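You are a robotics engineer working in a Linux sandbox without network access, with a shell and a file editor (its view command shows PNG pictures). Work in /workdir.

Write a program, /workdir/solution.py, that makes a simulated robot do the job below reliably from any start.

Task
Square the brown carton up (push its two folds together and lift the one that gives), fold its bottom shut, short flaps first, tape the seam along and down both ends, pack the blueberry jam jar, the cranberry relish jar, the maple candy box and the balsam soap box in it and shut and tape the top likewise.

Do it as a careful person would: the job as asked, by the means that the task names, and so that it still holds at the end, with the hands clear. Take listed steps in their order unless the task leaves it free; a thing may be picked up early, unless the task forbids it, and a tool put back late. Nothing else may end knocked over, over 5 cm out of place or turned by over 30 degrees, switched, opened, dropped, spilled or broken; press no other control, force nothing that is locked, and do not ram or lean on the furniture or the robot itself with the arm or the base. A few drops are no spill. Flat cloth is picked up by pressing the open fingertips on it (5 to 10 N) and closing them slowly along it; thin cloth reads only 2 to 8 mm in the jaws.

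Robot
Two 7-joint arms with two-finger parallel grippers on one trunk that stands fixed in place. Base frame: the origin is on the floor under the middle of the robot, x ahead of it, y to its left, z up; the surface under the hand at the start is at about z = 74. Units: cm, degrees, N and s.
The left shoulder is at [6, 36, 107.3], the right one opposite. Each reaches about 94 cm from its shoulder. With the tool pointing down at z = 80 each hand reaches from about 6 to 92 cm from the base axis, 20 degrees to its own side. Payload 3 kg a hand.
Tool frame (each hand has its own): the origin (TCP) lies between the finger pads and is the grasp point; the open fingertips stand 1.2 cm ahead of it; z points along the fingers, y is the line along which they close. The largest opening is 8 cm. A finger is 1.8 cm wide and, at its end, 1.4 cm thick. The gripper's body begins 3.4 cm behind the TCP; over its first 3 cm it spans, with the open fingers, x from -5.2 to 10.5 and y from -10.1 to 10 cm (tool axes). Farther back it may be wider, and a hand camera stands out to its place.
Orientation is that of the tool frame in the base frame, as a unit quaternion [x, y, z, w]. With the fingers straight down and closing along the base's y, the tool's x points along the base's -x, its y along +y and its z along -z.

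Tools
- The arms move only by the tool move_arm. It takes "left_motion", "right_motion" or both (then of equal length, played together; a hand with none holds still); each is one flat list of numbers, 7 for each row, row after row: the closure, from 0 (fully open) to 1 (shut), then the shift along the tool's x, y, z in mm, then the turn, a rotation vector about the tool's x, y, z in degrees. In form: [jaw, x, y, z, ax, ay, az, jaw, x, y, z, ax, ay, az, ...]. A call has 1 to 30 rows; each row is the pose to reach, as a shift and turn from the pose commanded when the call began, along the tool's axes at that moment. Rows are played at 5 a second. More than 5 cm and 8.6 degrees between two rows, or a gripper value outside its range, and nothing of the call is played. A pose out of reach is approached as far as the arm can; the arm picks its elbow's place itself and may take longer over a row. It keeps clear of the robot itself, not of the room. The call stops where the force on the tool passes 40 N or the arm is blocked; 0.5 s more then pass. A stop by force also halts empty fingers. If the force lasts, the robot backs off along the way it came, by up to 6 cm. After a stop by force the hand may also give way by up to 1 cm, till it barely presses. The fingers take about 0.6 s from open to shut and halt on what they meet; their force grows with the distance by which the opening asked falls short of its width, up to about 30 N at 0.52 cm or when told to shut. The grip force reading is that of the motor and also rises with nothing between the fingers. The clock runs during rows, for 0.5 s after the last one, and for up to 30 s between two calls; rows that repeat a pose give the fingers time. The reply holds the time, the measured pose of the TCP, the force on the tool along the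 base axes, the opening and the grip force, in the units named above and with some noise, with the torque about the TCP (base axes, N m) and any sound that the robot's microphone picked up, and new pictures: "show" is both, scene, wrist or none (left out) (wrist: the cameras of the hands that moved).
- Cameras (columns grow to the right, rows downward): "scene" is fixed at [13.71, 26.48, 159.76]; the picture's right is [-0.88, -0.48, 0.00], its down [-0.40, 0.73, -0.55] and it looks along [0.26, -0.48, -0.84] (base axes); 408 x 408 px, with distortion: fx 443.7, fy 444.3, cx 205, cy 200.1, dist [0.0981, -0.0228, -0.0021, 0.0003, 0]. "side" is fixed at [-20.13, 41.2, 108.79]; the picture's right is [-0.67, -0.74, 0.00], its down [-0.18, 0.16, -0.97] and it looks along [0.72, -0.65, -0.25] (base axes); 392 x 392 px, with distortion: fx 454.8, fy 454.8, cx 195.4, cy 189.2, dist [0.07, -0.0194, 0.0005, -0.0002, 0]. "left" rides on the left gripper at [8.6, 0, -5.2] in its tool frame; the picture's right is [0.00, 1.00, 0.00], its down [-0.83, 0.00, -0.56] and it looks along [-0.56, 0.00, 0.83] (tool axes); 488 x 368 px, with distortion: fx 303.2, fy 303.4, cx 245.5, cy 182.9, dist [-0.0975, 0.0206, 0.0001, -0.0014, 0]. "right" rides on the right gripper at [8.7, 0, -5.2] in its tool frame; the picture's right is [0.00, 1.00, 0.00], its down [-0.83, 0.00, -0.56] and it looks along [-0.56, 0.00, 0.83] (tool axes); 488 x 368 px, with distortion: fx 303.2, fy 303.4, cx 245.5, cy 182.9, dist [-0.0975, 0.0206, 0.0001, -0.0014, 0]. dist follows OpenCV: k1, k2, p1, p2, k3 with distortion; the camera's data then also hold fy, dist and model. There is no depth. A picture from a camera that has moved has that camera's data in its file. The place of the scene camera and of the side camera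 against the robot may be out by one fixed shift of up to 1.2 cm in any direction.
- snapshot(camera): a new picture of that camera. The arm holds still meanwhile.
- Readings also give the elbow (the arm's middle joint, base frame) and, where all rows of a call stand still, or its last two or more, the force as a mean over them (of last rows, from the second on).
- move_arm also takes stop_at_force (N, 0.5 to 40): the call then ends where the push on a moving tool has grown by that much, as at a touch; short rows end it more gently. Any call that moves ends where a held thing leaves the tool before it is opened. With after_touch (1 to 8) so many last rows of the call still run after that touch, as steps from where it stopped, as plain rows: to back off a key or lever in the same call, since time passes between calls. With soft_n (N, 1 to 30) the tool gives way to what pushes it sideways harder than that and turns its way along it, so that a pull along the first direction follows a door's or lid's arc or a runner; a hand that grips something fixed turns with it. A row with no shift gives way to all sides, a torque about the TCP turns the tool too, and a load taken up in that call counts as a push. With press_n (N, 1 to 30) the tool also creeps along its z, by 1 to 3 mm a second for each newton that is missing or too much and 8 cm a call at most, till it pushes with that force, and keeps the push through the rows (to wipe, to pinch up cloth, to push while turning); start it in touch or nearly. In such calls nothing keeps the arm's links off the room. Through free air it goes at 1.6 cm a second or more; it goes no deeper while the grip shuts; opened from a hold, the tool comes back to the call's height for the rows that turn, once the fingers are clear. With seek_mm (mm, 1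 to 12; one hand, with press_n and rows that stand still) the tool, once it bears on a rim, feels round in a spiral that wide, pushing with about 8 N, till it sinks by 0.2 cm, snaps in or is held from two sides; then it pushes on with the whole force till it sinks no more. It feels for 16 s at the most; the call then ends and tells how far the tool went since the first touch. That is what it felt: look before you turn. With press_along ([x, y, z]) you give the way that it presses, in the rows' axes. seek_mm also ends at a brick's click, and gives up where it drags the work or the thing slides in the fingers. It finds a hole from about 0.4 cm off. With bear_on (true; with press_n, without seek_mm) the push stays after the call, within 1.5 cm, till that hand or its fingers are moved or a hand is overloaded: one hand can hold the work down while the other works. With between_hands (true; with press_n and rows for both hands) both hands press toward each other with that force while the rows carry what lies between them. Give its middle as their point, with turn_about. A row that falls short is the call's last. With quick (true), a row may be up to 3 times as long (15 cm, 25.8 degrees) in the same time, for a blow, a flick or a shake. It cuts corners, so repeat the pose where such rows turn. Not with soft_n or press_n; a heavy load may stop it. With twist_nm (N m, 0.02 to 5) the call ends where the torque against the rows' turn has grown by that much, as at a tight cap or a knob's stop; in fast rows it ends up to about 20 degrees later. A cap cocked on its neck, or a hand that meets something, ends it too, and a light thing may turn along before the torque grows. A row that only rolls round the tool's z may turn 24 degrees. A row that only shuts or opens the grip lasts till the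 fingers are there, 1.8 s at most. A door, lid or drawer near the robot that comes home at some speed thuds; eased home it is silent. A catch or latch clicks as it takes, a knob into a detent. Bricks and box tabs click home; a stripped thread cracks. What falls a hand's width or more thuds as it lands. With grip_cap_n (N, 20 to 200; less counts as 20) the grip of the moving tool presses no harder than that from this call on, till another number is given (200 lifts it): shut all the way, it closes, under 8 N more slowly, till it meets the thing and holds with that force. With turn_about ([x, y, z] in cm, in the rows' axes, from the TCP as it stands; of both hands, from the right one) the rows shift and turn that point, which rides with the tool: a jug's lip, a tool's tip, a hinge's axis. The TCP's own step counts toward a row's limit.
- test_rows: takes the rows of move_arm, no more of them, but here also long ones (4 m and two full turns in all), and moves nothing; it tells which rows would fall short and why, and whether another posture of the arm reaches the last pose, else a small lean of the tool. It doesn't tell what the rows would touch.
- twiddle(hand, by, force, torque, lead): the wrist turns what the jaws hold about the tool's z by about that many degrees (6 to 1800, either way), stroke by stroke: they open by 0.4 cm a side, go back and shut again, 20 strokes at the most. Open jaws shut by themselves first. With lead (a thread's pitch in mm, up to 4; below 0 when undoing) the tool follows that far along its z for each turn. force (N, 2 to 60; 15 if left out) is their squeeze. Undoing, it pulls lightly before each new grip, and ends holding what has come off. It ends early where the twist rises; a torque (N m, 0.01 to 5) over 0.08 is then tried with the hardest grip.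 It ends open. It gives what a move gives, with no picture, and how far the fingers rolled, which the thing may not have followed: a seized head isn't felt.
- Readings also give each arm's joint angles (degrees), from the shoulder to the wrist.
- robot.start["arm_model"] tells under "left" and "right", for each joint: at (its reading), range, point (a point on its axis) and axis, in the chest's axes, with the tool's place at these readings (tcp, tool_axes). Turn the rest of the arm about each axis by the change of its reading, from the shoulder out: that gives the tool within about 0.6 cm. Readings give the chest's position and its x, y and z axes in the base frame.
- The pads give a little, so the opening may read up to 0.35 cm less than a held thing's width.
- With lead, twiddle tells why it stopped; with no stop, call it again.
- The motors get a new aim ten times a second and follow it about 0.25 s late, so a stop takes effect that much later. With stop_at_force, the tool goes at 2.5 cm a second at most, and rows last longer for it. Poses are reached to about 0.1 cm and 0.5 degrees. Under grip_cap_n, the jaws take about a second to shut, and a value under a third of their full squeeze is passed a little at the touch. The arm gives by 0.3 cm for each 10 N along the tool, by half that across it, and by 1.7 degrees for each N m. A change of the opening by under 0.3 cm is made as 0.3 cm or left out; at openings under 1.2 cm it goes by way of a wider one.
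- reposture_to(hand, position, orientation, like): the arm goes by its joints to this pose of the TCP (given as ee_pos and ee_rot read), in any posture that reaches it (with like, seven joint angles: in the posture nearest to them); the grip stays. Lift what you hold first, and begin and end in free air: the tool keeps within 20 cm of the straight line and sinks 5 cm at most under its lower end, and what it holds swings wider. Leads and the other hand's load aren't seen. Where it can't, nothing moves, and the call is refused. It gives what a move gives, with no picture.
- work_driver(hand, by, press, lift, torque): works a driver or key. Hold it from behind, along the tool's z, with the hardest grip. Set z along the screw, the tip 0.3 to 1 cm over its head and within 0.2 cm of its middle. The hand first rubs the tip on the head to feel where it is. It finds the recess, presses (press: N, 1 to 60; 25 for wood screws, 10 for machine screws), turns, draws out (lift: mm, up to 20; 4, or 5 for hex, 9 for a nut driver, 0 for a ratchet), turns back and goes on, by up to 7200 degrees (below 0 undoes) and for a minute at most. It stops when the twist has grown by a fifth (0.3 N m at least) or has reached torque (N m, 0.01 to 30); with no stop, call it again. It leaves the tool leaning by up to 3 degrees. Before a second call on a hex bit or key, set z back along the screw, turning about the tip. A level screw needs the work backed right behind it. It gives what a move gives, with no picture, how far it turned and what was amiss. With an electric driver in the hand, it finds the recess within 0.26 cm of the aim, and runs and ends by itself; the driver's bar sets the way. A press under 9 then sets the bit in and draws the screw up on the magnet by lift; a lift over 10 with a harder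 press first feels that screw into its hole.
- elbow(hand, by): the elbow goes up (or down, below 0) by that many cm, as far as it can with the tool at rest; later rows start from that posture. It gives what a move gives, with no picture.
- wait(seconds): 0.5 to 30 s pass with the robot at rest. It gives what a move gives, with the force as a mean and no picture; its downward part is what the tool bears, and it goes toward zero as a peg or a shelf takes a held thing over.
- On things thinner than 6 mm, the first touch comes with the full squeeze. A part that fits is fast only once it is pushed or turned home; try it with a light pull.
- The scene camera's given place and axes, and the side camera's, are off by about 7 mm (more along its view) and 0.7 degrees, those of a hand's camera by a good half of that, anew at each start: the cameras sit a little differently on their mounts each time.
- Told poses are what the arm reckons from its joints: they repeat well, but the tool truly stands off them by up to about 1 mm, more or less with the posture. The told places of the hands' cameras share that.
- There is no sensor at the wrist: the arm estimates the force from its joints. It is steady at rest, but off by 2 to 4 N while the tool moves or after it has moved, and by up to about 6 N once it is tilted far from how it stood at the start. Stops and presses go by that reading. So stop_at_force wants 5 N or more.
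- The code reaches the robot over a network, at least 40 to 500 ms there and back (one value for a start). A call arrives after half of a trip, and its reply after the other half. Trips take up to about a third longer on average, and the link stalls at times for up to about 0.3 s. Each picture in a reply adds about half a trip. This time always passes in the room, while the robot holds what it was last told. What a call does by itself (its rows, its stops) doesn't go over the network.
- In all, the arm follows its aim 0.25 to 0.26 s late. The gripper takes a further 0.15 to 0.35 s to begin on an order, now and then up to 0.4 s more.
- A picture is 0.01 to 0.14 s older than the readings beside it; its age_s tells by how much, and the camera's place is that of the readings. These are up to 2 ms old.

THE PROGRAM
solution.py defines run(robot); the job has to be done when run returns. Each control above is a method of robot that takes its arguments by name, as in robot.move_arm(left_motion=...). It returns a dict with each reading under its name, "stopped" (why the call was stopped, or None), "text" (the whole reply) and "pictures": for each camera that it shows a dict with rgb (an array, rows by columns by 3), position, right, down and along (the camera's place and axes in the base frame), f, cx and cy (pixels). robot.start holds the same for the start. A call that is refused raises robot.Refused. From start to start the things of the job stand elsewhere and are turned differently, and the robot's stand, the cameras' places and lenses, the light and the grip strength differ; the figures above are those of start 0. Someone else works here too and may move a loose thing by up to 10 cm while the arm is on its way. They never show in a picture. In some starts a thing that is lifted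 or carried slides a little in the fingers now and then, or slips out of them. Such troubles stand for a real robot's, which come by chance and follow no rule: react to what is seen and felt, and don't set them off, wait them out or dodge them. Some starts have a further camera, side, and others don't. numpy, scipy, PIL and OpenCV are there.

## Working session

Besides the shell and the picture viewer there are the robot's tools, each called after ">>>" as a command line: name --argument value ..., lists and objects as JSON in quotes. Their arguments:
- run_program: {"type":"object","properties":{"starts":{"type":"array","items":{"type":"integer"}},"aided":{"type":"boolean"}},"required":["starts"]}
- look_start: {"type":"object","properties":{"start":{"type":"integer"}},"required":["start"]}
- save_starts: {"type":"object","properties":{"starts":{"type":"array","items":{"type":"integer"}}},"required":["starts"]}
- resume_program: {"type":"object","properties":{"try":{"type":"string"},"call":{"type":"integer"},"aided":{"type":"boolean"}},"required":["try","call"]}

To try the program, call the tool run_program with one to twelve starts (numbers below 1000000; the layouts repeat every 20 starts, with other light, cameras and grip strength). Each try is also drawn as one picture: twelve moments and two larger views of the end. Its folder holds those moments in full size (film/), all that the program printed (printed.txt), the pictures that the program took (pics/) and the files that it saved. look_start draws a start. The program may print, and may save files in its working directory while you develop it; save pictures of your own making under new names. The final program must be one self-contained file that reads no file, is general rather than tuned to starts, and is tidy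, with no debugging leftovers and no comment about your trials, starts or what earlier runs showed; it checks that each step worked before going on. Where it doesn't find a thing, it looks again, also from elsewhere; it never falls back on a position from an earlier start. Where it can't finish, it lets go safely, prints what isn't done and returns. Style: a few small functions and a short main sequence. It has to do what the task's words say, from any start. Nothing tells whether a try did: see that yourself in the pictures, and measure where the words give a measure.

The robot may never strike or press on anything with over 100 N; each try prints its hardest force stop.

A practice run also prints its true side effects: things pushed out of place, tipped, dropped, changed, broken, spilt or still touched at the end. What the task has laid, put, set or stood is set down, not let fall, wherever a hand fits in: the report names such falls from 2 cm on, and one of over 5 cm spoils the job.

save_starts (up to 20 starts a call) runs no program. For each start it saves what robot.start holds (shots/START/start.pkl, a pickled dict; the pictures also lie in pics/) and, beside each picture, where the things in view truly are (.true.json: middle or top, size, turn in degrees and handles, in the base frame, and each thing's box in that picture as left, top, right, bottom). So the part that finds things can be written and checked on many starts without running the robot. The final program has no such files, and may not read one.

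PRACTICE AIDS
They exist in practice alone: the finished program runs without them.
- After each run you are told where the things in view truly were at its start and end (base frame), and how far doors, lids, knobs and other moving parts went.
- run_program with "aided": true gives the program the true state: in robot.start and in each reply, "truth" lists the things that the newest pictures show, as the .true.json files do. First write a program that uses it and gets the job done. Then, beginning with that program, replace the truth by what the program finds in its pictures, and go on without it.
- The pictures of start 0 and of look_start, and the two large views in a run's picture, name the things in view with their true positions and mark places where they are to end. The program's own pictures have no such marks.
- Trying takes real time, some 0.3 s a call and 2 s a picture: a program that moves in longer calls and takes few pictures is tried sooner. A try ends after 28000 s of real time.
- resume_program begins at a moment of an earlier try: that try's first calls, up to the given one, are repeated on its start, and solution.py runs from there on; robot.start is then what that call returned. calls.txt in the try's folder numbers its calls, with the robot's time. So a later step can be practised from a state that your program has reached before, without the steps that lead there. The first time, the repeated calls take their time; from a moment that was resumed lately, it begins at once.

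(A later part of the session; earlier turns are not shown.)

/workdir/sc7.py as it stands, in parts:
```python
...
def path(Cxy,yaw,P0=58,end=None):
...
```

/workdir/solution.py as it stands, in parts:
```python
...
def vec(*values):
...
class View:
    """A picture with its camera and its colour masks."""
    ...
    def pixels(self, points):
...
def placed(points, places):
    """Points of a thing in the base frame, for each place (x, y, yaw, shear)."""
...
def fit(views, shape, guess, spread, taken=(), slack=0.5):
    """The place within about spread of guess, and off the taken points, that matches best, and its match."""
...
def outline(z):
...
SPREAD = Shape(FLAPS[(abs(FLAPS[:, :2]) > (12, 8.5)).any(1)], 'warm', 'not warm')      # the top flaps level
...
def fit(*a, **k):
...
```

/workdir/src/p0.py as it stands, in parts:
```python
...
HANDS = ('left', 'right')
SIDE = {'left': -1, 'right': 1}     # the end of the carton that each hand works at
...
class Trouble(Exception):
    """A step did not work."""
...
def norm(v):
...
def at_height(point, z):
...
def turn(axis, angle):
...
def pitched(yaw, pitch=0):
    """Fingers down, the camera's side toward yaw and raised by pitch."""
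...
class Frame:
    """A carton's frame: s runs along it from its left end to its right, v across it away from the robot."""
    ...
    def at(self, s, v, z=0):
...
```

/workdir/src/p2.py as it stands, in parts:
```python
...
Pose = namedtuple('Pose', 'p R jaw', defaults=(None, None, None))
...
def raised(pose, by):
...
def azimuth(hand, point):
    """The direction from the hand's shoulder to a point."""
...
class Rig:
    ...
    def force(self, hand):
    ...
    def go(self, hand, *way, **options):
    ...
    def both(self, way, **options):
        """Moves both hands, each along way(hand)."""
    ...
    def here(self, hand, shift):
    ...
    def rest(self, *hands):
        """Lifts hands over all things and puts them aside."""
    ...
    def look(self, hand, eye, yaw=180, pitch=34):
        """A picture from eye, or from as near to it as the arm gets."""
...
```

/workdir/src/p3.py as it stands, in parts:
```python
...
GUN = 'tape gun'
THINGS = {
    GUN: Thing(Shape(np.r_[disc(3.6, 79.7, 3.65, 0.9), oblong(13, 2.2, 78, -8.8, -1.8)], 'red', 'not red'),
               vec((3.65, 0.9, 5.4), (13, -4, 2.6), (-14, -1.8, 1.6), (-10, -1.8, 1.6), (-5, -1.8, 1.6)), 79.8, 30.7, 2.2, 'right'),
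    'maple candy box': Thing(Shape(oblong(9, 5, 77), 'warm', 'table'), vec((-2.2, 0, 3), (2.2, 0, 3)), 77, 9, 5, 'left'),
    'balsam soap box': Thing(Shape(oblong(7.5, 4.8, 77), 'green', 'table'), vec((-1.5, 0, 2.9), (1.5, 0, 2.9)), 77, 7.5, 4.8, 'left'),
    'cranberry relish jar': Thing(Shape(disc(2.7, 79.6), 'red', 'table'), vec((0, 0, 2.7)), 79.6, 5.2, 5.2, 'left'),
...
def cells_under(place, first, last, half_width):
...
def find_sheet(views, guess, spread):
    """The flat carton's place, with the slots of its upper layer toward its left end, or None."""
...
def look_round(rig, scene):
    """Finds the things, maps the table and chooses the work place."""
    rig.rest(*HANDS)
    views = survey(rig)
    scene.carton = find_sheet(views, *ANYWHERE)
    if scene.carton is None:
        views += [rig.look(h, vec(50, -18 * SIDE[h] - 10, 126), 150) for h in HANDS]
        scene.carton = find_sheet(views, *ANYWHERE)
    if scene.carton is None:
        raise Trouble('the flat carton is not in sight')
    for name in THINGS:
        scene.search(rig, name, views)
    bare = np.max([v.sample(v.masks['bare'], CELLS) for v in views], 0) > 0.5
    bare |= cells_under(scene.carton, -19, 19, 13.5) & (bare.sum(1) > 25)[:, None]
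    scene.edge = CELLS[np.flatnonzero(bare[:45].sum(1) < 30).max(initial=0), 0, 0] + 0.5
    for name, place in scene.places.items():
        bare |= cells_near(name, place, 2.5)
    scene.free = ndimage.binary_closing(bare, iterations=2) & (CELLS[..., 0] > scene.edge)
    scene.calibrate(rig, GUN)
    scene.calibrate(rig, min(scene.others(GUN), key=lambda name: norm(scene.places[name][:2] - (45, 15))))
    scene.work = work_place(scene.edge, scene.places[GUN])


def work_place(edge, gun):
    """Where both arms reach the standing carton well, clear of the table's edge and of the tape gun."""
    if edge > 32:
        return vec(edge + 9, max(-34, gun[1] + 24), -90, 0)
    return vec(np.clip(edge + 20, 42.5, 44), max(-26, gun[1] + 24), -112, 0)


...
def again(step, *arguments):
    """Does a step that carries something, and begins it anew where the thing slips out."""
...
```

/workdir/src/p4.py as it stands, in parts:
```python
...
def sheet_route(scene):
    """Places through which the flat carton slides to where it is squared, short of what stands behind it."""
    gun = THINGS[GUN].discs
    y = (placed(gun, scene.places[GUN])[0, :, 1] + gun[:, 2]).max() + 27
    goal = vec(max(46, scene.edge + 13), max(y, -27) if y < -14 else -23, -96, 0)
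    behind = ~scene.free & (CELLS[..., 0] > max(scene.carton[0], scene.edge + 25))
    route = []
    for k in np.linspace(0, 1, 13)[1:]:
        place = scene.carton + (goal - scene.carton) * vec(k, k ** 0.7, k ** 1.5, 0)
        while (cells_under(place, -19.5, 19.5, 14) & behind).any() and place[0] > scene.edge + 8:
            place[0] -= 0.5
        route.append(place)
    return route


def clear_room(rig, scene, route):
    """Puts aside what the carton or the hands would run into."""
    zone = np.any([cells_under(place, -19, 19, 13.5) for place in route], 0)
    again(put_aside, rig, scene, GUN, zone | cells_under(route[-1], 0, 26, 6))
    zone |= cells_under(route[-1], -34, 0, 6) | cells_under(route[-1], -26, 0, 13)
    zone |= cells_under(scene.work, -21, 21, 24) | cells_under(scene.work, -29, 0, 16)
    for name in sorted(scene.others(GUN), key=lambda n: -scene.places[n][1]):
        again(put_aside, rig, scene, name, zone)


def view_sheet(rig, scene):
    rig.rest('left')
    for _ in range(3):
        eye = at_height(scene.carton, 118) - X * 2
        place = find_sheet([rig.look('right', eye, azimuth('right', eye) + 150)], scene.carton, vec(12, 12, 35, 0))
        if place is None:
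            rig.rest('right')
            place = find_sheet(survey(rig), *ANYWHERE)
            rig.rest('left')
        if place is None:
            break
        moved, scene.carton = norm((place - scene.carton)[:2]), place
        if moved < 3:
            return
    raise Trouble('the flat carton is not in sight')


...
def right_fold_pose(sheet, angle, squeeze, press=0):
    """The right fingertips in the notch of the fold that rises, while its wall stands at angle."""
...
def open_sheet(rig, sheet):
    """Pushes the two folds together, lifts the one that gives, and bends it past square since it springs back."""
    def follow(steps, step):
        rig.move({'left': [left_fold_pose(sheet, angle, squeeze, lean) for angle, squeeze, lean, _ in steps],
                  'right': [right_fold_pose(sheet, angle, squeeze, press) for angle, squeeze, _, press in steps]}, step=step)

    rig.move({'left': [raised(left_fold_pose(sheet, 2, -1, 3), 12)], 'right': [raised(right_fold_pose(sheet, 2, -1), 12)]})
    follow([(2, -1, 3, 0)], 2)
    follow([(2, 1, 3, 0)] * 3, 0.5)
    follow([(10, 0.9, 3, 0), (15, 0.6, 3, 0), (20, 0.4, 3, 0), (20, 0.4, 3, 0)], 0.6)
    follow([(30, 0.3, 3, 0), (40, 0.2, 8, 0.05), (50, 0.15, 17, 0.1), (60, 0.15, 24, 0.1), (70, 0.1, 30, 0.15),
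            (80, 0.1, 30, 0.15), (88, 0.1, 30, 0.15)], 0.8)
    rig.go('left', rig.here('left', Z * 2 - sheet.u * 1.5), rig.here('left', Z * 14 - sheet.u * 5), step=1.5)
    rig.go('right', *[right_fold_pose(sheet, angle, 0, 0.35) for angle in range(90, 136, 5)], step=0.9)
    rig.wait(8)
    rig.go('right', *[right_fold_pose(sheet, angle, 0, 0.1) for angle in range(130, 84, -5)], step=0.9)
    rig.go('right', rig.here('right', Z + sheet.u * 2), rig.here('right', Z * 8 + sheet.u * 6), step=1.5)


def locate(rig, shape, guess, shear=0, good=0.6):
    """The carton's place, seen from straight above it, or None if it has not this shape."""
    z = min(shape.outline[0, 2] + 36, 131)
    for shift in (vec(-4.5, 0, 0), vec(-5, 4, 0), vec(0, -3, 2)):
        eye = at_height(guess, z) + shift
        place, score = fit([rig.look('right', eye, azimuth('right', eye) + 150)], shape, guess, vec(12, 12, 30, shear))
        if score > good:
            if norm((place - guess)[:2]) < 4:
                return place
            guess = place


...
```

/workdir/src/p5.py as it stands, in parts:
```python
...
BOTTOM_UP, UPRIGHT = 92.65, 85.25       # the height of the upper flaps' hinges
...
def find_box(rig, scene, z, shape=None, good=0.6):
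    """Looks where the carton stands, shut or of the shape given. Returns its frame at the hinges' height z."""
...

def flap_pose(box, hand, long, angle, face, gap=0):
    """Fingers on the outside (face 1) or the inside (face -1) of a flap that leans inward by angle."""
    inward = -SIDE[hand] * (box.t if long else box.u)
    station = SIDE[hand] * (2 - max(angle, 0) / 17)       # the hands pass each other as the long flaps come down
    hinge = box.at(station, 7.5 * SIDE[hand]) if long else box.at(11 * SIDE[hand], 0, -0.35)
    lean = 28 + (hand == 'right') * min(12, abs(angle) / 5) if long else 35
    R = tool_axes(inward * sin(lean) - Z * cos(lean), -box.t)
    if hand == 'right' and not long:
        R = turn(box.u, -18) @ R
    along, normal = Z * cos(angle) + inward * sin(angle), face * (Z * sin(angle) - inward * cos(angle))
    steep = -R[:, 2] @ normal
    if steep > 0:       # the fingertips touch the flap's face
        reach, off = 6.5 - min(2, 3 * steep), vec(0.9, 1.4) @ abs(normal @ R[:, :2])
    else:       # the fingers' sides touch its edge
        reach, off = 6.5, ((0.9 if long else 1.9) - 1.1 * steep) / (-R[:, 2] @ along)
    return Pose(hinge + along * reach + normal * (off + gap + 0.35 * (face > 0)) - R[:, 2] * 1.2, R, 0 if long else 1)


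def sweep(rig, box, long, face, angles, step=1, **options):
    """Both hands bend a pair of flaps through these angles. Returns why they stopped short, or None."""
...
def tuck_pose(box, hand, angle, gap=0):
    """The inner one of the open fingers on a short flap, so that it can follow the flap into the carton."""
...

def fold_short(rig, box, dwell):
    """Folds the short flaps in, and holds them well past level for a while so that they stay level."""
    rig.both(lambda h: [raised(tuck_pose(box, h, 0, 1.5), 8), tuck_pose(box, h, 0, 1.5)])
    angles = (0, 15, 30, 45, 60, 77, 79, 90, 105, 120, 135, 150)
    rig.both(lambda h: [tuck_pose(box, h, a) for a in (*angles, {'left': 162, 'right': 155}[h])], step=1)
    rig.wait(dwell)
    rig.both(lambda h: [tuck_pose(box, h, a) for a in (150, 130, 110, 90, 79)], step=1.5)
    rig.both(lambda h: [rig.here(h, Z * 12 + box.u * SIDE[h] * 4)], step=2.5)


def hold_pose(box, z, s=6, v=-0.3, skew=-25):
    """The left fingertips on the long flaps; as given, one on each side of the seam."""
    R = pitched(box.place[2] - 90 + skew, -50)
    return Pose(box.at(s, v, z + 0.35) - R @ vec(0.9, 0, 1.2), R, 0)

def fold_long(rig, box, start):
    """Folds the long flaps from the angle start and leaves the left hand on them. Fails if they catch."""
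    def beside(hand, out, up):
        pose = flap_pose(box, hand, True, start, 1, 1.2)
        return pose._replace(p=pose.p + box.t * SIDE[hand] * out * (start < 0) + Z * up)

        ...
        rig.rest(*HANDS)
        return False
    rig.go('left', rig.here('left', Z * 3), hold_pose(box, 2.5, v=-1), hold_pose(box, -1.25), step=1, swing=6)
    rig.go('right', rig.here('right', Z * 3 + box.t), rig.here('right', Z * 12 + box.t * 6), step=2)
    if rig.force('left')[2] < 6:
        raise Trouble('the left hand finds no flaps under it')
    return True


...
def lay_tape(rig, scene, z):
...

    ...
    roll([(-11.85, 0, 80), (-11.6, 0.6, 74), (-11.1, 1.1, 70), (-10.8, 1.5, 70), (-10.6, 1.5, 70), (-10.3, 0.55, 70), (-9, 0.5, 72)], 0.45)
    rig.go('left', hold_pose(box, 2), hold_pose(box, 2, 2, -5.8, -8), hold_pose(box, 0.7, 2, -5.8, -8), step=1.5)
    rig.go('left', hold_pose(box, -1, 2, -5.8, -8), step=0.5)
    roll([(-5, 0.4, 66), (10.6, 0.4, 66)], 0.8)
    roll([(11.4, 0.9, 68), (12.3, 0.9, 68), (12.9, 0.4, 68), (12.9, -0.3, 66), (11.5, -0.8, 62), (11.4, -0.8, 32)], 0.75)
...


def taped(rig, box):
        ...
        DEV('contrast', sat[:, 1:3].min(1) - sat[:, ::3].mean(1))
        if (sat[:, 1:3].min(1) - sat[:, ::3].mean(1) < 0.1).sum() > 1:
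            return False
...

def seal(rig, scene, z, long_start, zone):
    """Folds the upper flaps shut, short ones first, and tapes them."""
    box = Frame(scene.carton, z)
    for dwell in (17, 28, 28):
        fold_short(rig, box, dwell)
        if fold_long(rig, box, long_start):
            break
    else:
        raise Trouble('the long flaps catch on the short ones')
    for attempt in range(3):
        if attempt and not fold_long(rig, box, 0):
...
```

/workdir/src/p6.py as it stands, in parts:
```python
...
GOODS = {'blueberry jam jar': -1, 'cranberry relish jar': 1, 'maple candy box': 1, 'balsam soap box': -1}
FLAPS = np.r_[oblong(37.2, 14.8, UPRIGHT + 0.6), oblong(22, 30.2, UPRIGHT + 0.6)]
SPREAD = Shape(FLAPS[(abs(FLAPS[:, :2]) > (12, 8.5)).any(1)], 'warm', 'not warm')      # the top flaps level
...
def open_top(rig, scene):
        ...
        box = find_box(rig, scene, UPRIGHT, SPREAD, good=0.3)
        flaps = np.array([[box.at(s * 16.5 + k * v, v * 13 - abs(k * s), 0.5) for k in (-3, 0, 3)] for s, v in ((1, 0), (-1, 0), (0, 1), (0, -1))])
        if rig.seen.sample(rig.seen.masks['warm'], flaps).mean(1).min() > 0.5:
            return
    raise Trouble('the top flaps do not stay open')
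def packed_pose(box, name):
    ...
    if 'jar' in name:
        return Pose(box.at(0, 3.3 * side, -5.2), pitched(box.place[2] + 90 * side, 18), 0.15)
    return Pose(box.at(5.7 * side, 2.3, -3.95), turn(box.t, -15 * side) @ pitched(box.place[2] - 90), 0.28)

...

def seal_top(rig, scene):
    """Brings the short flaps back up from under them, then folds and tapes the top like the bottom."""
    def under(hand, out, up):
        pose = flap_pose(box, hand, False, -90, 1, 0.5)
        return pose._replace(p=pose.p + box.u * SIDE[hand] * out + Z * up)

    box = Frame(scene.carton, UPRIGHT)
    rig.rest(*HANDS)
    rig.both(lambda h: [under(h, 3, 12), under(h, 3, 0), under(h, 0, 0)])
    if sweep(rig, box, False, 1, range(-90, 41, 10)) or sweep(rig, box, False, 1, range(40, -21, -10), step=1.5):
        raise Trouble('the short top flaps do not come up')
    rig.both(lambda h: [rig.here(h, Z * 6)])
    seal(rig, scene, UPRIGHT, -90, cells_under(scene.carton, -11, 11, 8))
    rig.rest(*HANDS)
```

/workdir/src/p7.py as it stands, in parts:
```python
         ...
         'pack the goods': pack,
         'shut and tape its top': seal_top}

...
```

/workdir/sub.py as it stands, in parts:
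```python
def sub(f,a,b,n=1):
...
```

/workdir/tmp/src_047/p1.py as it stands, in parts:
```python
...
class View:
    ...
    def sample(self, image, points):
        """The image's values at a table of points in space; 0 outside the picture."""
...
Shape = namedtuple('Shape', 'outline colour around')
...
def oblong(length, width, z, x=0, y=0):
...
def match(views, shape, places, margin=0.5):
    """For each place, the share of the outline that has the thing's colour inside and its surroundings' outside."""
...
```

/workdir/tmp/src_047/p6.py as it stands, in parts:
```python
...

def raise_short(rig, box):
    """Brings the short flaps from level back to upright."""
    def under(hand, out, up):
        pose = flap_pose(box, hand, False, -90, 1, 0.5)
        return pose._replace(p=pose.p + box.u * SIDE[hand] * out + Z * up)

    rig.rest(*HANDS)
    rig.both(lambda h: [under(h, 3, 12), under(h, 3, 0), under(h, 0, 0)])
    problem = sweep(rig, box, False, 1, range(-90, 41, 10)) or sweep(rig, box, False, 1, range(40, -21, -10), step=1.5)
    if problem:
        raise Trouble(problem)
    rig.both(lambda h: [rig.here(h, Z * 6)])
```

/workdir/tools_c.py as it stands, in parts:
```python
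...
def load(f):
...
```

View /workdir/tmp/a.png

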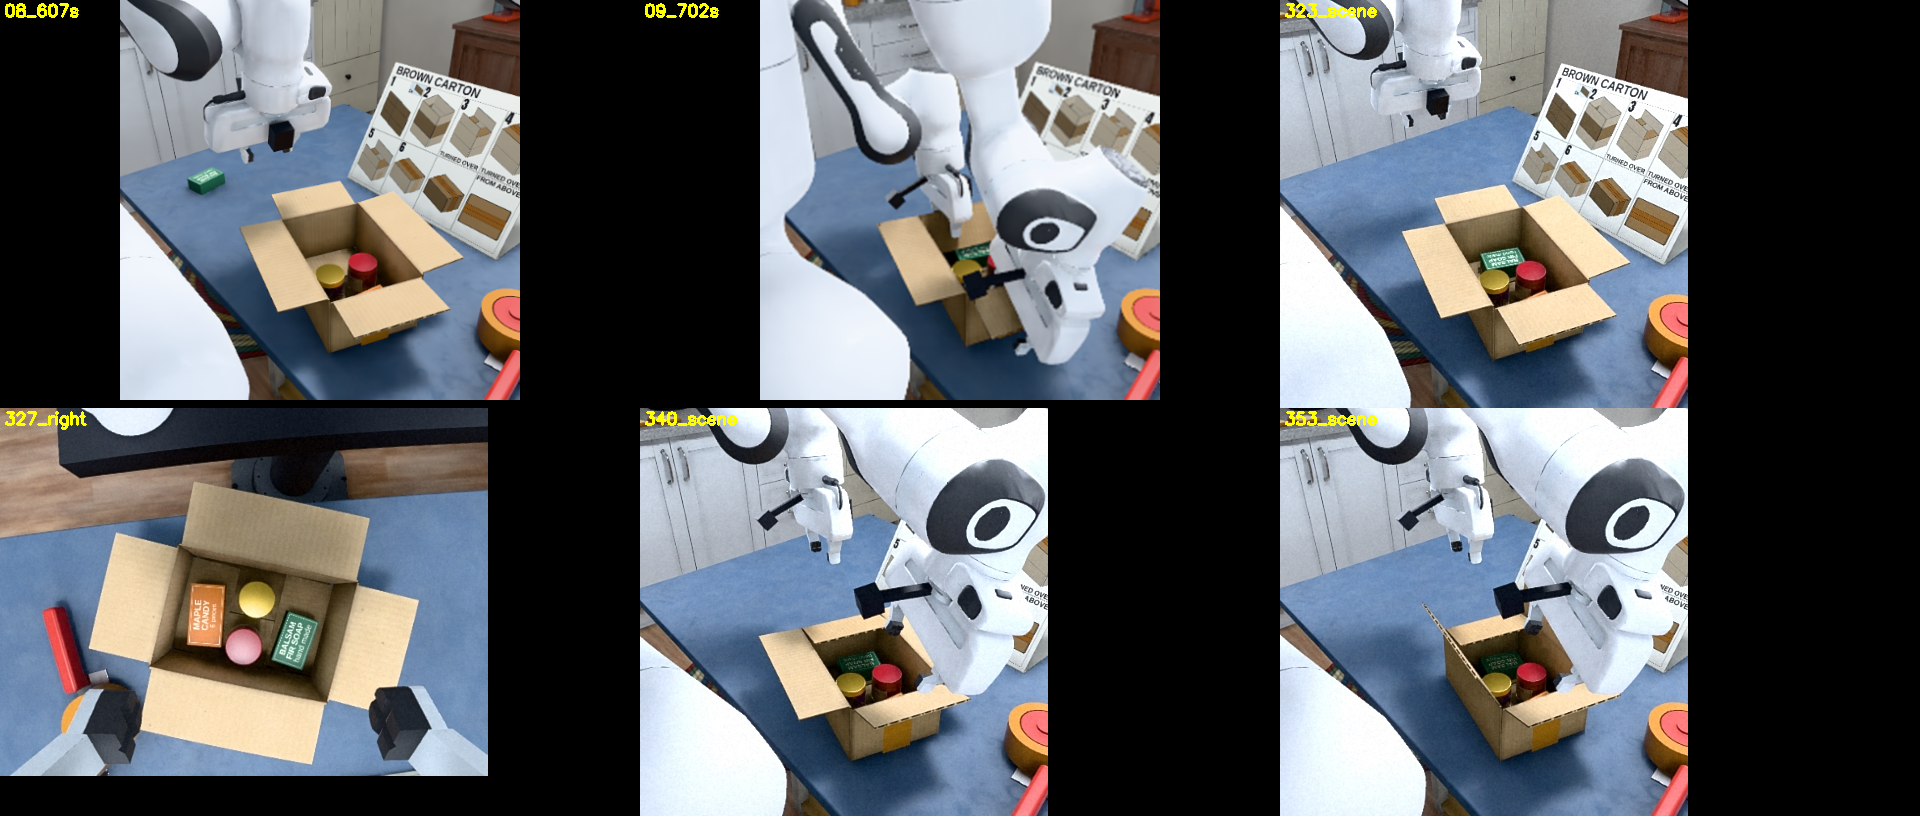

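```bash
cd /workdir && ls runs/050_start64/pics | grep png | sed -n 14,34p | tr '\n' ' '; ls runs/050_start71/pics | grep png | sed -n 14,34p | tr '\n' ' '; cat sc.py | head -80
```

```text
027_left.png 041_left.png 044_left.png 061_right.png 074_right.png 095_right.png 110_right.png 121_right.png 131_scene.png 139_right.png 141_right.png 143_right.png 177_right.png 179_right.png 181_right.png 183_right.png 185_right.png 204_right.png 221_right.png 225_left.png 227_left.png 029_right.png 043_right.png 049_left.png 051_left.png 078_right.png 098_right.png 112_right.png 124_right.png 134_scene.png 142_right.png 144_right.png 146_right.png 179_right.png 181_right.png 184_right.png 186_right.png 188_right.png 207_right.png 224_right.png 228_left.png 230_left.png from bk import *
exec(open('/workdir/eb2.py').read())
H=('left','right'); SG={'left':-1,'right':1}
HAND=np.array([[0,-7.5,-6.5,3.2],[0,-2.5,-6.5,3.2],[0,2.5,-6.5,3.2],[0,7.5,-6.5,3.2],[9,0,-6,2.5],[-3.5,0,-5,2],[0,0,-12,4.8],[0,0,-17,4.8],[0,0,-23,4.8]])
def spheres(P,path):
    """P (m,n,7,3) -> (m,n,k,3), r"""
    out=[];r=[]
    for a,b,k,rr in((1,2,4,6.5),(2,3,1,6.5),(3,4,5,5.8)):
        for t in np.arange(1,k+1)/k: out.append(P[:,:,a]*(1-t)+P[:,:,b]*t); r.append(rr)
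    for x in HAND:
        out.append(np.broadcast_to(np.array([p[0]+p[1]@x[:3] for p in path]),out[0].shape)); r.append(x[3])
    return np.stack(out,2),np.array(r)
def room(Sp,r,lx):
    n=unit(V(-26.5,0,19.3)); top=V(lx+9.65,0,100.5); d=Sp-top; d[...,1]=0
    along=d@unit(V(19.3,0,26.5)); dist=np.where(along<0,d@n,np.linalg.norm(d,axis=-1))
    leaf=(dist-r).min((1,2))
    tab=(Sp[...,2]-74-r).min((1,2))
    trunk=(np.hypot(np.maximum(Sp[:,:,5:,0]-0,0),np.maximum(np.abs(Sp[:,:,5:,1])-25,0))-14-r[5:]).min((1,2))
    return leaf,tab,trunk
def gpath(b,f0=125):
    W=[(-15,-5.5,f0),(-12.55,-5.5,f0),(-12.55,-3.5,(f0+90)/2),(-12.55,-2,90),(-11,1.2,95),(-8,1.2,95),(-5,1.2,95),(0,1.2,90),(4,1.2,85),(11,1.2,70),(12.2,.6,50),(12.55,-0.3,35),(12.55,-5.5,30),(12.55,-5.5,48),(12.55,-5.5,66),(16,-3,66)]
    return [gun_pose(b,*w) for w in W]
if __name__=='__main__':
    import sys
    from multiprocessing import Pool
    def job(a):
        x,y,d,f0=a; res=[]
        for zt in(92.65,85.45):
            path=gpath(Box((x,y),d,zt),f0); r=BA['right'].paths(path,40,6)
            if r is None: return a,None
            Q,P,m=r; Sp,rr=spheres(P,path); lf,tb,tk=room(Sp,rr,72)
            sc=np.minimum(np.minimum(m/2,lf),np.minimum(tb,tk)); i=sc.argmax(); res.append((sc[i],m[i],lf[i],tk[i],*P[i,1,3]))
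        return a,np.array(res)
    A=[(x,y,d,f0) for f0 in(125,95) for d in(120,150,180,210,240,270,300) for x in(36,42,48,54) for y in(-30,-20,-10,0,10)]
    with Pool() as p: R=p.map(job,A)
    R=dict(R)
    for f0 in(125,95):
      print('f0',f0,' cols y=-30..10 for x=36|42|48|54')
      for d in(120,150,180,210,240,270,300):
        print(d,' | '.join(' '.join('  .' if R[x,y,d,f0] is None else '%3.0f'%R[x,y,d,f0][:,0].min() for y in(-30,-20,-10,0,10)) for x in(36,42,48,54)))
```

```bash
cd /workdir && python3 tools_m.py tmp/a.png 3 1 runs/050_start64/pics/{179,181,183}_right.png runs/050_start71/pics/{181,184,186}_right.png
```

```text
(no output)
```

View /workdir/tmp/a.png

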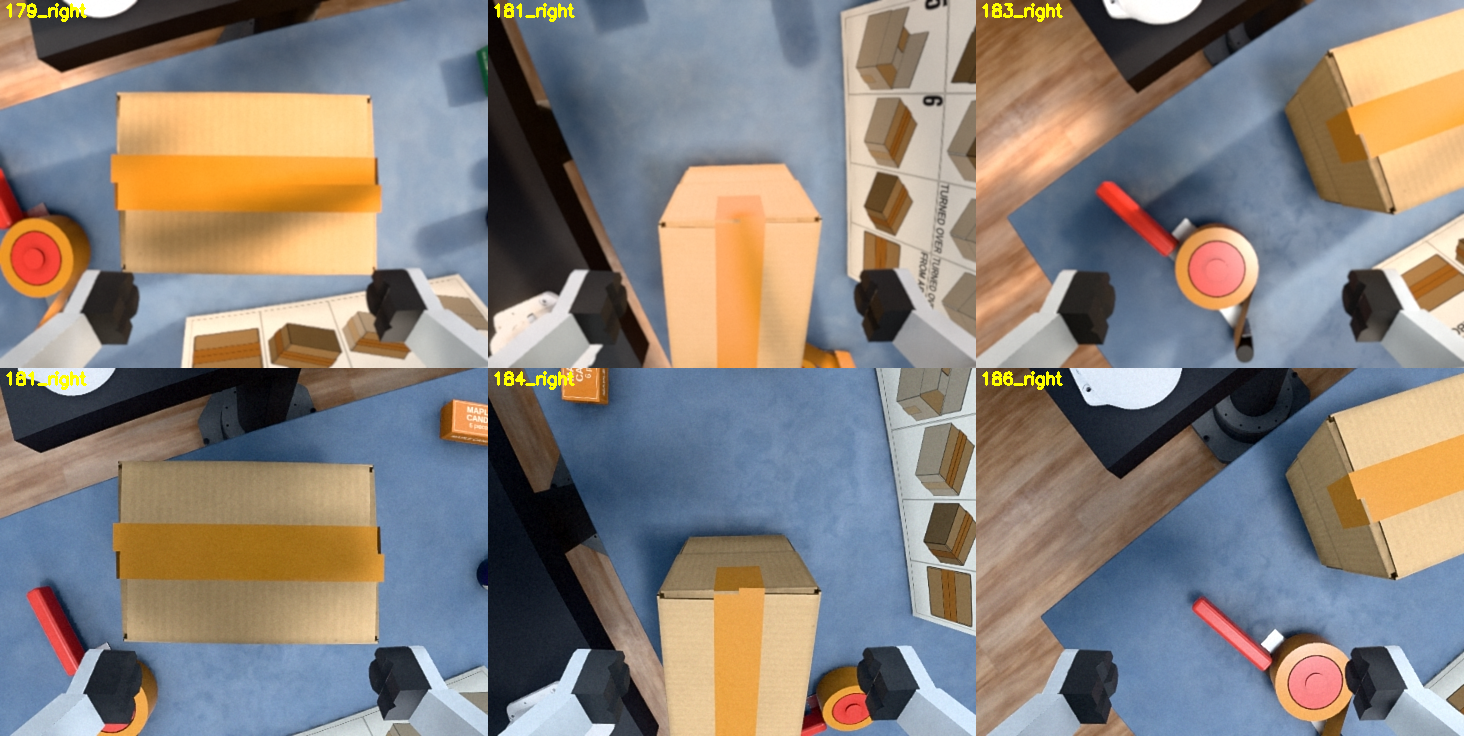

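```bash
cd /workdir && cat tools_c.py | head -40; ls runs/050_start64/pics | grep -v png | sed -n 1,3p; ls runs/050_start64/pics/*right.png | tail -7; cat runs/050_start71/pics/327_right.json | head -c 900
```

```text
import cv2, json, numpy as np
from tools_m import mont
def load(f):
    f=f.replace('.png','')
    c=json.load(open(f+'.json')); c={k:(np.array(v) if isinstance(v,list) else v) for k,v in c.items()}
    c['rgb']=cv2.imread(f+'.png')[:,:,::-1].copy(); return c
def project(c,P):
    P=np.asarray(P,float); d=P-c['position']; z=d@c['along']; x=d@c['right']/z; y=d@c['down']/z
    k1,k2,p1,p2,k3=c['dist']; r2=x*x+y*y; s=1+r2*(k1+r2*(k2+r2*k3))
    return np.stack([c['f']*(x*s+2*p1*x*y+p2*(r2+2*x*x))+c['cx'],c['fy']*(y*s+p1*(r2+2*y*y)+2*p2*x*y)+c['cy']],-1)
def ray(c,uv):
    K=np.array([[c['f'],0,c['cx']],[0,c['fy'],c['cy']],[0,0,1]])
    n=cv2.undistortPoints(np.asarray(uv,float).reshape(-1,1,2),K,np.array(c['dist'],float)).reshape(-1,2)
    return n[:,:1]*c['right']+n[:,1:]*c['down']+c['along']
def onz(c,uv,z):
    d=ray(c,uv); return c['position']+d*((z-c['position'][2])/d[:,2:])
def rect(c,o,ex,ey,xr,yr,ppc=30,grid=1):
    xs=np.arange(xr[0],xr[1],1/ppc); ys=np.arange(yr[1],yr[0],-1/ppc)
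    P=np.array(o)+xs[None,:,None]*np.array(ex)+ys[:,None,None]*np.array(ey)
    uv=project(c,P).astype(np.float32)
    im=cv2.remap(c['rgb'][:,:,::-1],uv[...,0],uv[...,1],cv2.INTER_CUBIC).copy()
    if grid:
        ov=im.copy()
        for x in np.arange(np.ceil(xr[0]),xr[1],grid):
            u=int((x-xr[0])*ppc); cv2.line(ov,(u,0),(u,im.shape[0]),(255,255,255),1); cv2.putText(im,f'{x:g}',(u+1,10),0,0.35,(0,255,255),1)
        for y in np.arange(np.ceil(yr[0]),yr[1],grid):
            v=int((yr[1]-y)*ppc); cv2.line(ov,(0,v),(im.shape[1],v),(255,255,255),1); cv2.putText(im,f'{y:g}',(0,v-1),0,0.35,(0,255,255),1)
        im=cv2.addWeighted(im,0.75,ov,0.25,0)
    return im
000_left.json
000_right.json
000_scene.json
runs/050_start64/pics/185_right.png
runs/050_start64/pics/204_right.png
runs/050_start64/pics/221_right.png
runs/050_start64/pics/242_right.png
runs/050_start64/pics/264_right.png
runs/050_start64/pics/287_right.png
runs/050_start64/pics/310_right.png
{"position": [39.98, -20.24, 121.73], "right": [0.0924, 0.9957, -0.0065], "down": [0.9957, -0.0923, 0.0077], "along": [0.0071, -0.0072, -0.9999], "f": 303.2, "cx": 245.5, "cy": 182.9, "fy": 303.4, "dist": [-0.0975, 0.0206, 0.0001, -0.0014, 0], "model": "radial", "age_s": 0.039}
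```

```bash
cd /workdir && cat > tmp/ov.py <<'EOF'
import sys; sys.path.insert(0,'/workdir')
import os; os.chdir('/workdir/tmp')
from solution import *
from tools_c import load
def getview(run,n,hand='right'):
    d=pickle.loads(zlib.decompress(base64.b64decode(open(f'/workdir/runs/{run}/keep_0.txt').read())))
    c=load(f'/workdir/runs/{run}/pics/{n}_{hand}'); return View(c,d['gains'][hand],d['offset'][hand]),c
def draw(v,c,shape,place,k=2):
    im=cv2.resize(c['rgb'][:,:,::-1].copy(),None,fx=k,fy=k)
    m=cv2.resize(v.masks[shape.colour],None,fx=k,fy=k)>0.5
    im[m^ndimage.binary_erosion(m)]=(255,0,255)
    for p in v.pixels(placed(shape.outline[:,:3],place))[0]: cv2.circle(im,(int(p[0]*k+k/2),int(p[1]*k+k/2)),2,(0,255,0),-1)
    return im
if __name__=='__main__':
    out=[]
    for run,n,g in (('050_start71',327,vec(43.9,-20.5,-107,0)),('050_start64',310,vec(43,-23.3,-105,0))):
        v,c=getview(run,n); p,s=fit([v],SPREAD,g,vec(12,12,30,0)); print(p,s); out.append(draw(v,c,SPREAD,p))
    cv2.imwrite('/workdir/tmp/a.png',np.hstack(out))
EOF
python3 tmp/ov.py
```

```text
[  44.29  -20.43 -107.61    0.  ] 0.6132168
[  42.77  -22.57 -104.25    0.  ] 0.5342306
```

View /workdir/tmp/a.png

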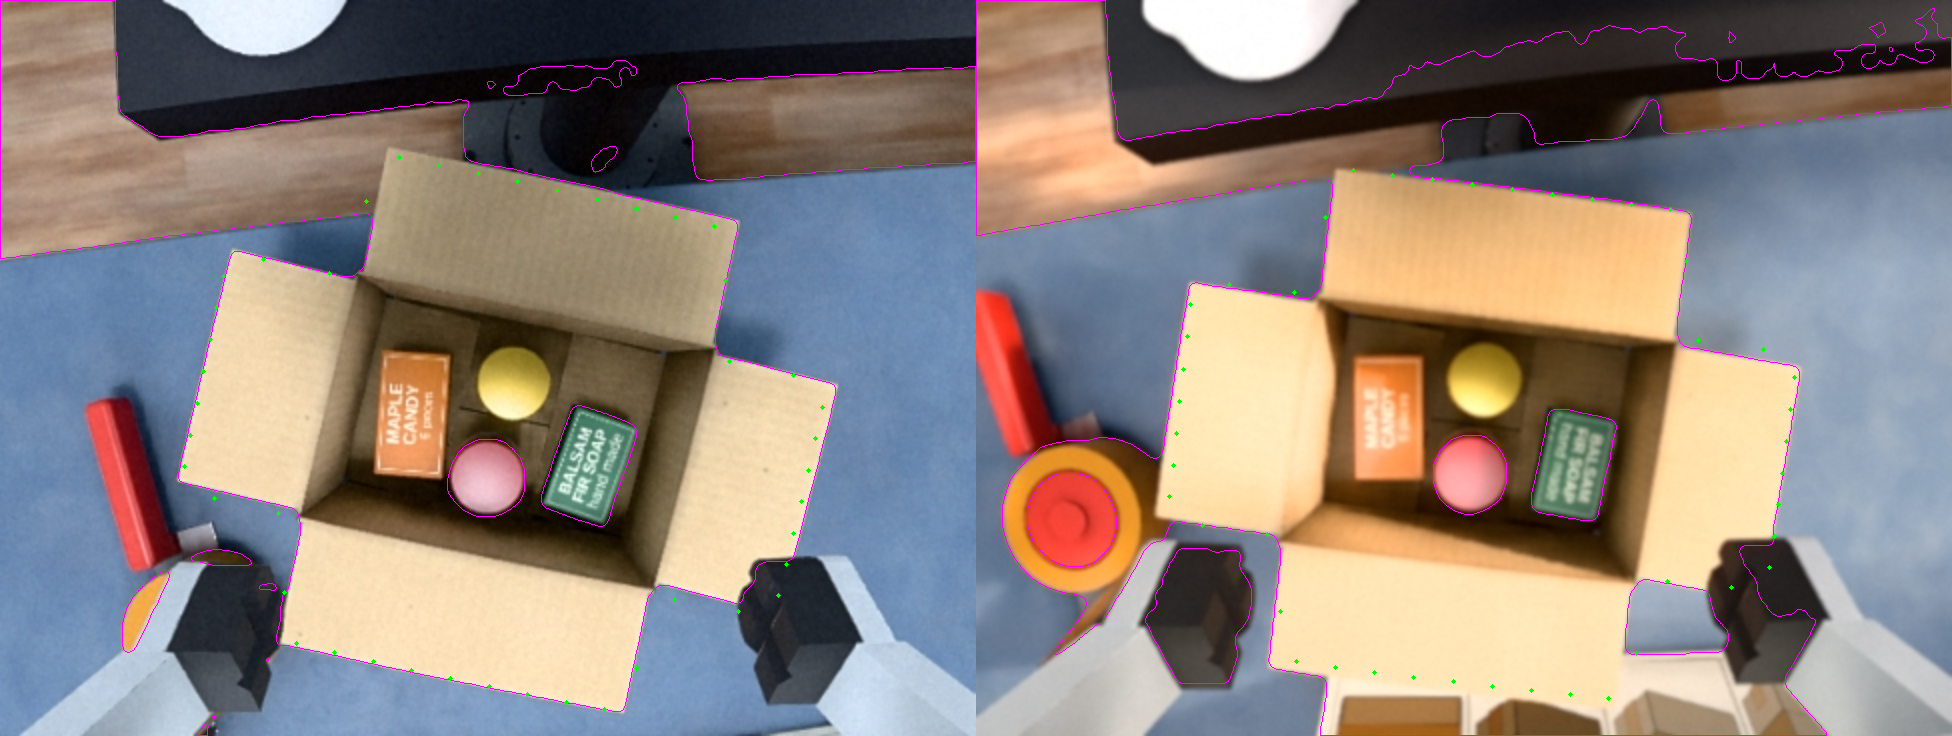

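```bash
cd /workdir && cat > tmp/ov2.py <<'EOF'
from ov import *
from scipy.optimize import minimize
def shp(a,b,c,d):
    F=np.r_[oblong(a,b,UPRIGHT+0.6),oblong(c,d,UPRIGHT+0.6)]
    return Shape(F[(abs(F[:,:2])>(12,8.5)).any(1)],'warm','not warm')
for run,n,g in (('050_start71',327,vec(43.9,-20.5,-107,0)),('050_start64',310,vec(43,-23.3,-105,0)),('050_start64',221,vec(43,-23.3,-105,0))):
    v,c=getview(run,n)
    x=np.r_[g,37.8,14.2,21.7,30.8]
    for m in (1,0.6,0.3,0.2):
        x=minimize(lambda x:-match([v],shp(*x[4:]),x[:4],m)[0],x,method='Powell').x
    print(x,match([v],shp(*x[4:]),x[:4],0.5))
    print(fit([v],shp(37.8,14.2,21.7,30.8),g,vec(12,12,30,4)))
for run,n,g,z in (('050_start71',207,vec(43.9,-20.5,-107,0),UPRIGHT+7.5),('050_start64',204,vec(43,-23.3,-105,0),UPRIGHT+7.5),('050_start71',179,vec(43.9,-20.5,-107,0),93),('050_start64',177,vec(43,-23.3,-105,0),93),('050_start71',142,vec(43.9,-20.5,-107,0),93),('050_start64',139,vec(43,-23.3,-105,0),93)):
    v,c=getview(run,n); print(n,fit([v],outline(z),g,vec(12,12,30,0)),fit([v],outline(z),g,vec(12,12,30,4)))
EOF
cd tmp && python3 ov2.py
```

```text
[  44.06  -20.19 -107.32   -3.65   37.73   14.4    20.46   31.06] [0.88]
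(array([  44.06,  -20.17, -107.28,   -1.37]), np.float32(0.86262107))
[  42.97  -22.92 -104.57   -3.36   37.87   14.52   20.74   31.09] [0.66]
(array([  42.88,  -22.83, -104.66,   -1.28]), np.float32(0.6568833))
[  42.99  -23.02 -104.87   -1.39   37.9    14.51   21.74   31.12] [0.68]
(array([  42.9 ,  -22.98, -104.71,   -1.24]), np.float32(0.6673893))
207 (array([  43.99,  -20.35, -107.29,    0.  ]), np.float32(0.97790134)) (array([  44.01,  -20.35, -106.59,   -2.53]), np.float32(0.9906895))
204 (array([  43.01,  -23.16, -104.58,    0.  ]), np.float32(0.98108584)) (array([  43.03,  -23.17, -104.05,   -2.32]), np.float32(0.99055576))
179 (array([  43.93,  -20.35, -107.85,    0.  ]), np.float32(0.9319227)) (array([  43.93,  -20.32, -108.15,    2.39]), np.float32(0.9551636))
177 (array([  43.21,  -23.08, -105.1 ,    0.  ]), np.float32(0.9301277)) (array([  43.19,  -23.17, -105.58,    2.4 ]), np.float32(0.95715517))
142 (array([  43.93,  -20.33, -107.9 ,    0.  ]), np.float32(0.5896942)) (array([  43.9 ,  -20.4 , -108.4 ,    2.94]), np.float32(0.5985075))
139 (array([  42.54,  -24.97, -107.54,    0.  ]), np.float32(0.5833245)) (array([  42.58,  -24.96, -107.57,   -0.86]), np.float32(0.5822096))
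```

```bash
cd /workdir && python3 - <<'EOF'
from sub import sub
# work place, sheet goal
sub('p3.py', "scene.work = work_place(scene.edge, scene.places[GUN])", "scene.work = work_place(scene.edge)")
sub('p3.py', '''def work_place(edge, gun):
    """Where both arms reach the standing carton well, clear of the table's edge and of the tape gun."""
    if edge > 32:
        return vec(edge + 9, max(-34, gun[1] + 24), -90, 0)
    return vec(np.clip(edge + 20, 42.5, 44), max(-26, gun[1] + 24), -112, 0)
''', '''def work_place(edge):
    """Where both arms reach the standing carton well, clear of the table's edge and of each other."""
    return vec(edge + 9, -33, -90, 0) if edge > 32 else vec(np.clip(edge + 20, 42.5, 44), -26, -112, 0)


def work_zone(place):
    """The cells that the carton's flaps and the hands at its ends sweep over."""
    return cells_under(place, -19, 19, 15) | cells_under(place, 0, 27, 4)
''')
sub('p4.py', '''    gun = THINGS[GUN].discs
    y = (placed(gun, scene.places[GUN])[0, :, 1] + gun[:, 2]).max() + 27
    goal = vec(max(46, scene.edge + 13), max(y, -27) if y < -14 else -23, -96, 0)
''', '''    goal = vec(max(46, scene.edge + 13), -24, -96, 0)
''')
sub('p4.py', "again(put_aside, rig, scene, GUN, zone | cells_under(route[-1], 0, 26, 6))", "again(put_aside, rig, scene, GUN, zone | cells_under(route[-1], 0, 26, 6) | work_zone(scene.work))")
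# overbend
sub('p4.py', "(80, 0.1, 30, 0.15), (88, 0.1, 30, 0.15)], 0.8)", "(80, 0.1, 30, 0.2), (88, 0.1, 30, 0.5), (90, 0, 30, 0.8)], 0.8)")
sub('p4.py', "right_fold_pose(sheet, angle, 0, 0.35) for angle in range(90, 136, 5)]", "right_fold_pose(sheet, angle, 0, min(0.8, 2.6 - angle / 60)) for angle in range(90, 136, 5)]")
# long flaps
sub('p5.py', "min(12, abs(angle) / 5)", "np.clip(face * angle / 5, 0, 12)")
sub('p5.py', '''def fold_short(rig, box, dwell):
    """Folds the short flaps in, and holds them well past level for a while so that they stay level."""
    rig.both(lambda h: [raised(tuck_pose(box, h, 0, 1.5), 8), tuck_pose(box, h, 0, 1.5)])
''', '''def raise_short(rig, box):
    """Gets under the spread short flaps and bends them in so far that they spring back to upright."""
    def under(hand, out, up):
        pose = flap_pose(box, hand, False, -90, 1, 0.5)
        return pose._replace(p=pose.p + box.u * SIDE[hand] * out + Z * up)

    rig.both(lambda h: [under(h, 3, 12), under(h, 3, 0), under(h, 0, 0)])
    if sweep(rig, box, False, 1, range(-90, 56, 5)) or sweep(rig, box, False, 1, range(50, -31, -10), step=1.5):
        raise Trouble('the short flaps do not come up')
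    rig.both(lambda h: [rig.here(h, Z * 6)])


def fold_short(rig, box, dwell):
    """Folds the short flaps in and holds them well past level so that they stay level. Fails if one sticks out."""
    rig.both(lambda h: [raised(tuck_pose(box, h, 0, 3), 8), tuck_pose(box, h, 0, 3)])
''')
sub('p5.py', '''    rig.both(lambda h: [rig.here(h, Z * 12 + box.u * SIDE[h] * 4)], step=2.5)
''', '''    rig.both(lambda h: [rig.here(h, Z * 12 + box.u * SIDE[h] * 4)], step=2.5)
    rig.rest('left')
    view = from_above(rig, at_height(box.place, 125) - X * 4.5)
    rig.rest('right')
    return max(covered(view, box, 15 * end, 0, 2) for end in (-1, 1)) < 0.5
''')
sub('p5.py', '''def flap_pose(''', '''def covered(view, box, s, v, z):
    """The share of a patch around this point of the carton's frame that shows card."""
    patch = np.array([[box.at(s + a, v + b, z) for a in (-1.2, 0, 1.2)] for b in (-1.2, 0, 1.2)])
    return view.sample(view.masks['warm'], patch).mean()


def flap_pose(''')
sub('p4.py', '''def locate(rig''', '''def locate(rig''')
sub('p4.py', '''        eye = at_height(guess, z) + shift
        place, score = fit([rig.look('right', eye, azimuth('right', eye) + 150)], shape, guess, vec(12, 12, 30, shear))
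''', '''        place, score = fit([from_above(rig, at_height(guess, z) + shift)], shape, guess, vec(12, 12, 30, shear))
''')
sub('p4.py', '''        eye = at_height(scene.carton, 118) - X * 2
        place = find_sheet([rig.look('right', eye, azimuth('right', eye) + 150)], scene.carton, vec(12, 12, 35, 0))
''', '''        place = find_sheet([from_above(rig, at_height(scene.carton, 118) - X * 2)], scene.carton, vec(12, 12, 35, 0))
''')
sub('p4.py', '''def view_sheet(''', '''def from_above(rig, eye):
    return rig.look('right', eye, azimuth('right', eye) + 150)


def view_sheet(''')
# hold
sub('p5.py', '''def fold_long(''', '''def hold_down(rig, box, *spot):
    """Bears on the long flaps with the left hand, at about 22 N, so that they stay shut and the carton stays put."""
    rig.go('left', hold_pose(box, -0.7, *spot), step=0.6)
    rig.go('left', rig.here('left', -Z * np.clip((22 - rig.force('left')[2]) * 0.04, -0.2, 0.8)))
    if rig.force('left')[2] < 8:
        raise Trouble('the left hand finds no flaps under it')


def fold_long(''')
sub('p5.py', '''hold_pose(box, 2.5, v=-1), hold_pose(box, -1.25), step=1, swing=6)
    rig.go('right', rig.here('right', Z * 3 + box.t), rig.here('right', Z * 12 + box.t * 6), step=2)
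    if rig.force('left')[2] < 6:
        raise Trouble('the left hand finds no flaps under it')
''', '''hold_pose(box, 2.5, v=-1), step=1, swing=6)
    hold_down(rig, box)
    rig.go('right', rig.here('right', Z * 3 + box.t), rig.here('right', Z * 12 + box.t * 6), step=2)
''')
sub('p5.py', ''', hold_pose(box, 0.7, 2, -5.8, -8), step=1.5)
    rig.go('left', hold_pose(box, -1, 2, -5.8, -8), step=0.5)
''', ''', step=1.5)
    hold_down(rig, box, 2, -5.8, -8)
''')
sub('p5.py', "mean(1) < 0.1).sum()", "mean(1) < 0.05).sum()")
sub('p5.py', '''def seal(rig, scene, z, long_start, zone):
    """Folds the upper flaps shut, short ones first, and tapes them."""
    box = Frame(scene.carton, z)
    for dwell in (17, 28, 28):
        fold_short(rig, box, dwell)
        if fold_long(rig, box, long_start):
            break
    else:
        raise Trouble('the long flaps catch on the short ones')
''', '''def seal(rig, scene, z, start, zone):
    """Folds the upper flaps shut from the angle start, short ones first, and tapes them."""
    box = Frame(scene.carton, z)
    rig.rest(*HANDS)
    for attempt in range(3):
        if attempt or start:
            raise_short(rig, box)
        if fold_short(rig, box, 28 if attempt else 20) and fold_long(rig, box, start):
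            break
    else:
        raise Trouble('the flaps do not fold shut')
''')
sub('p5.py', '''    rig.rest(*HANDS)
    seal(rig, scene, BOTTOM_UP, 0, cells_under(scene.carton, -19, 19, 15) | cells_under(scene.carton, 0, 27, 4))''', '''    seal(rig, scene, BOTTOM_UP, 0, work_zone(scene.carton))''')
s=open('src/p6.py').read()
a=s.index('def seal_top')
s=s[:a]+'''def seal_top(rig, scene):
    seal(rig, scene, UPRIGHT, -90, cells_under(scene.carton, -13, 13, 9.5))


def put_gun_back(rig, scene):
    """Where the carton stands on the gun's own place, pushes it to the left and lays the gun there."""
    def push(by, up=0):
        R = turn(box.u, -18) @ pitched(box.place[2] + 180, 30)
        return Pose(box.at(12.6 - by, 0, up - 4), R, 0.3)

    if scene.gun_home is not None and norm((scene.places[GUN] - scene.gun_home)[:2]) > 2:
        box = Frame(scene.carton, UPRIGHT)
        distance = max(0, scene.gun_home[1] + 25 - box.place[1])
        rig.go('right', push(-2, 14), push(-2))
        rig.go('right', push(distance), push(distance - 2), step=1)
        rig.go('right', push(distance - 3, 14))
        scene.carton = np.r_[box.at(-distance, 0)[:2], box.place[2:]]
        find_box(rig, scene, UPRIGHT)
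        again(return_gun, rig, scene, cells_under(scene.carton, -13, 13, 9.5))
    rig.rest(*HANDS)
'''
open('src/p6.py','w').write(s)
sub('p7.py', "'shut and tape its top': seal_top}", "'shut and tape its top': seal_top,\n         'put the tape gun back': put_gun_back}")
sub('p6.py', "oblong(37.2, 14.8, UPRIGHT + 0.6), oblong(22, 30.2, UPRIGHT + 0.6)", "oblong(37.8, 14.4, UPRIGHT + 0.6), oblong(21.7, 31, UPRIGHT + 0.6)")
sub('p6.py', '''        flaps = np.array([[box.at(s * 16.5 + k * v, v * 13 - abs(k * s), 0.5) for k in (-3, 0, 3)] for s, v in ((1, 0), (-1, 0), (0, 1), (0, -1))])
        if rig.seen.sample(rig.seen.masks['warm'], flaps).mean(1).min() > 0.5:
''', '''        if min(covered(rig.seen, box, s, v, 0.5) for s, v in ((16, -2), (-16, -2), (0, 13), (0, -13))) > 0.5:
''')
sub('p6.py', "Pose(box.at(5.7 * side, 2.3, -3.95), turn(box.t, -15 * side) @ pitched(box.place[2] - 90), 0.28)", "Pose(box.at(6.2 * side, 1.6, -4.5), turn(box.t, -15 * side) @ pitched(box.place[2] - 90, 10), 0.28)")
sub('p6.py', "box.at(0, 3.3 * side, -5.2)", "box.at(0, 3.5 * side, -5.2)")
EOF
grep -n "gun_home" src/p*.py
```

```text
src/p3.py:70:        self.gun_home = None        # where the gun belongs, while it is elsewhere
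src/p3.py:203:                    if name == GUN and scene.gun_home is None:
src/p3.py:204:                        scene.gun_home = scene.places[GUN]
src/p3.py:255:    if place is scene.gun_home:
src/p3.py:256:        scene.gun_home = None
src/p5.py:163:    lay_down(rig, scene, spare_place(scene, GUN, zone, scene.gun_home), 26)
src/p6.py:112:    if scene.gun_home is not None and norm((scene.places[GUN] - scene.gun_home)[:2]) > 2:
src/p6.py:114:        distance = max(0, scene.gun_home[1] + 25 - box.place[1])
```

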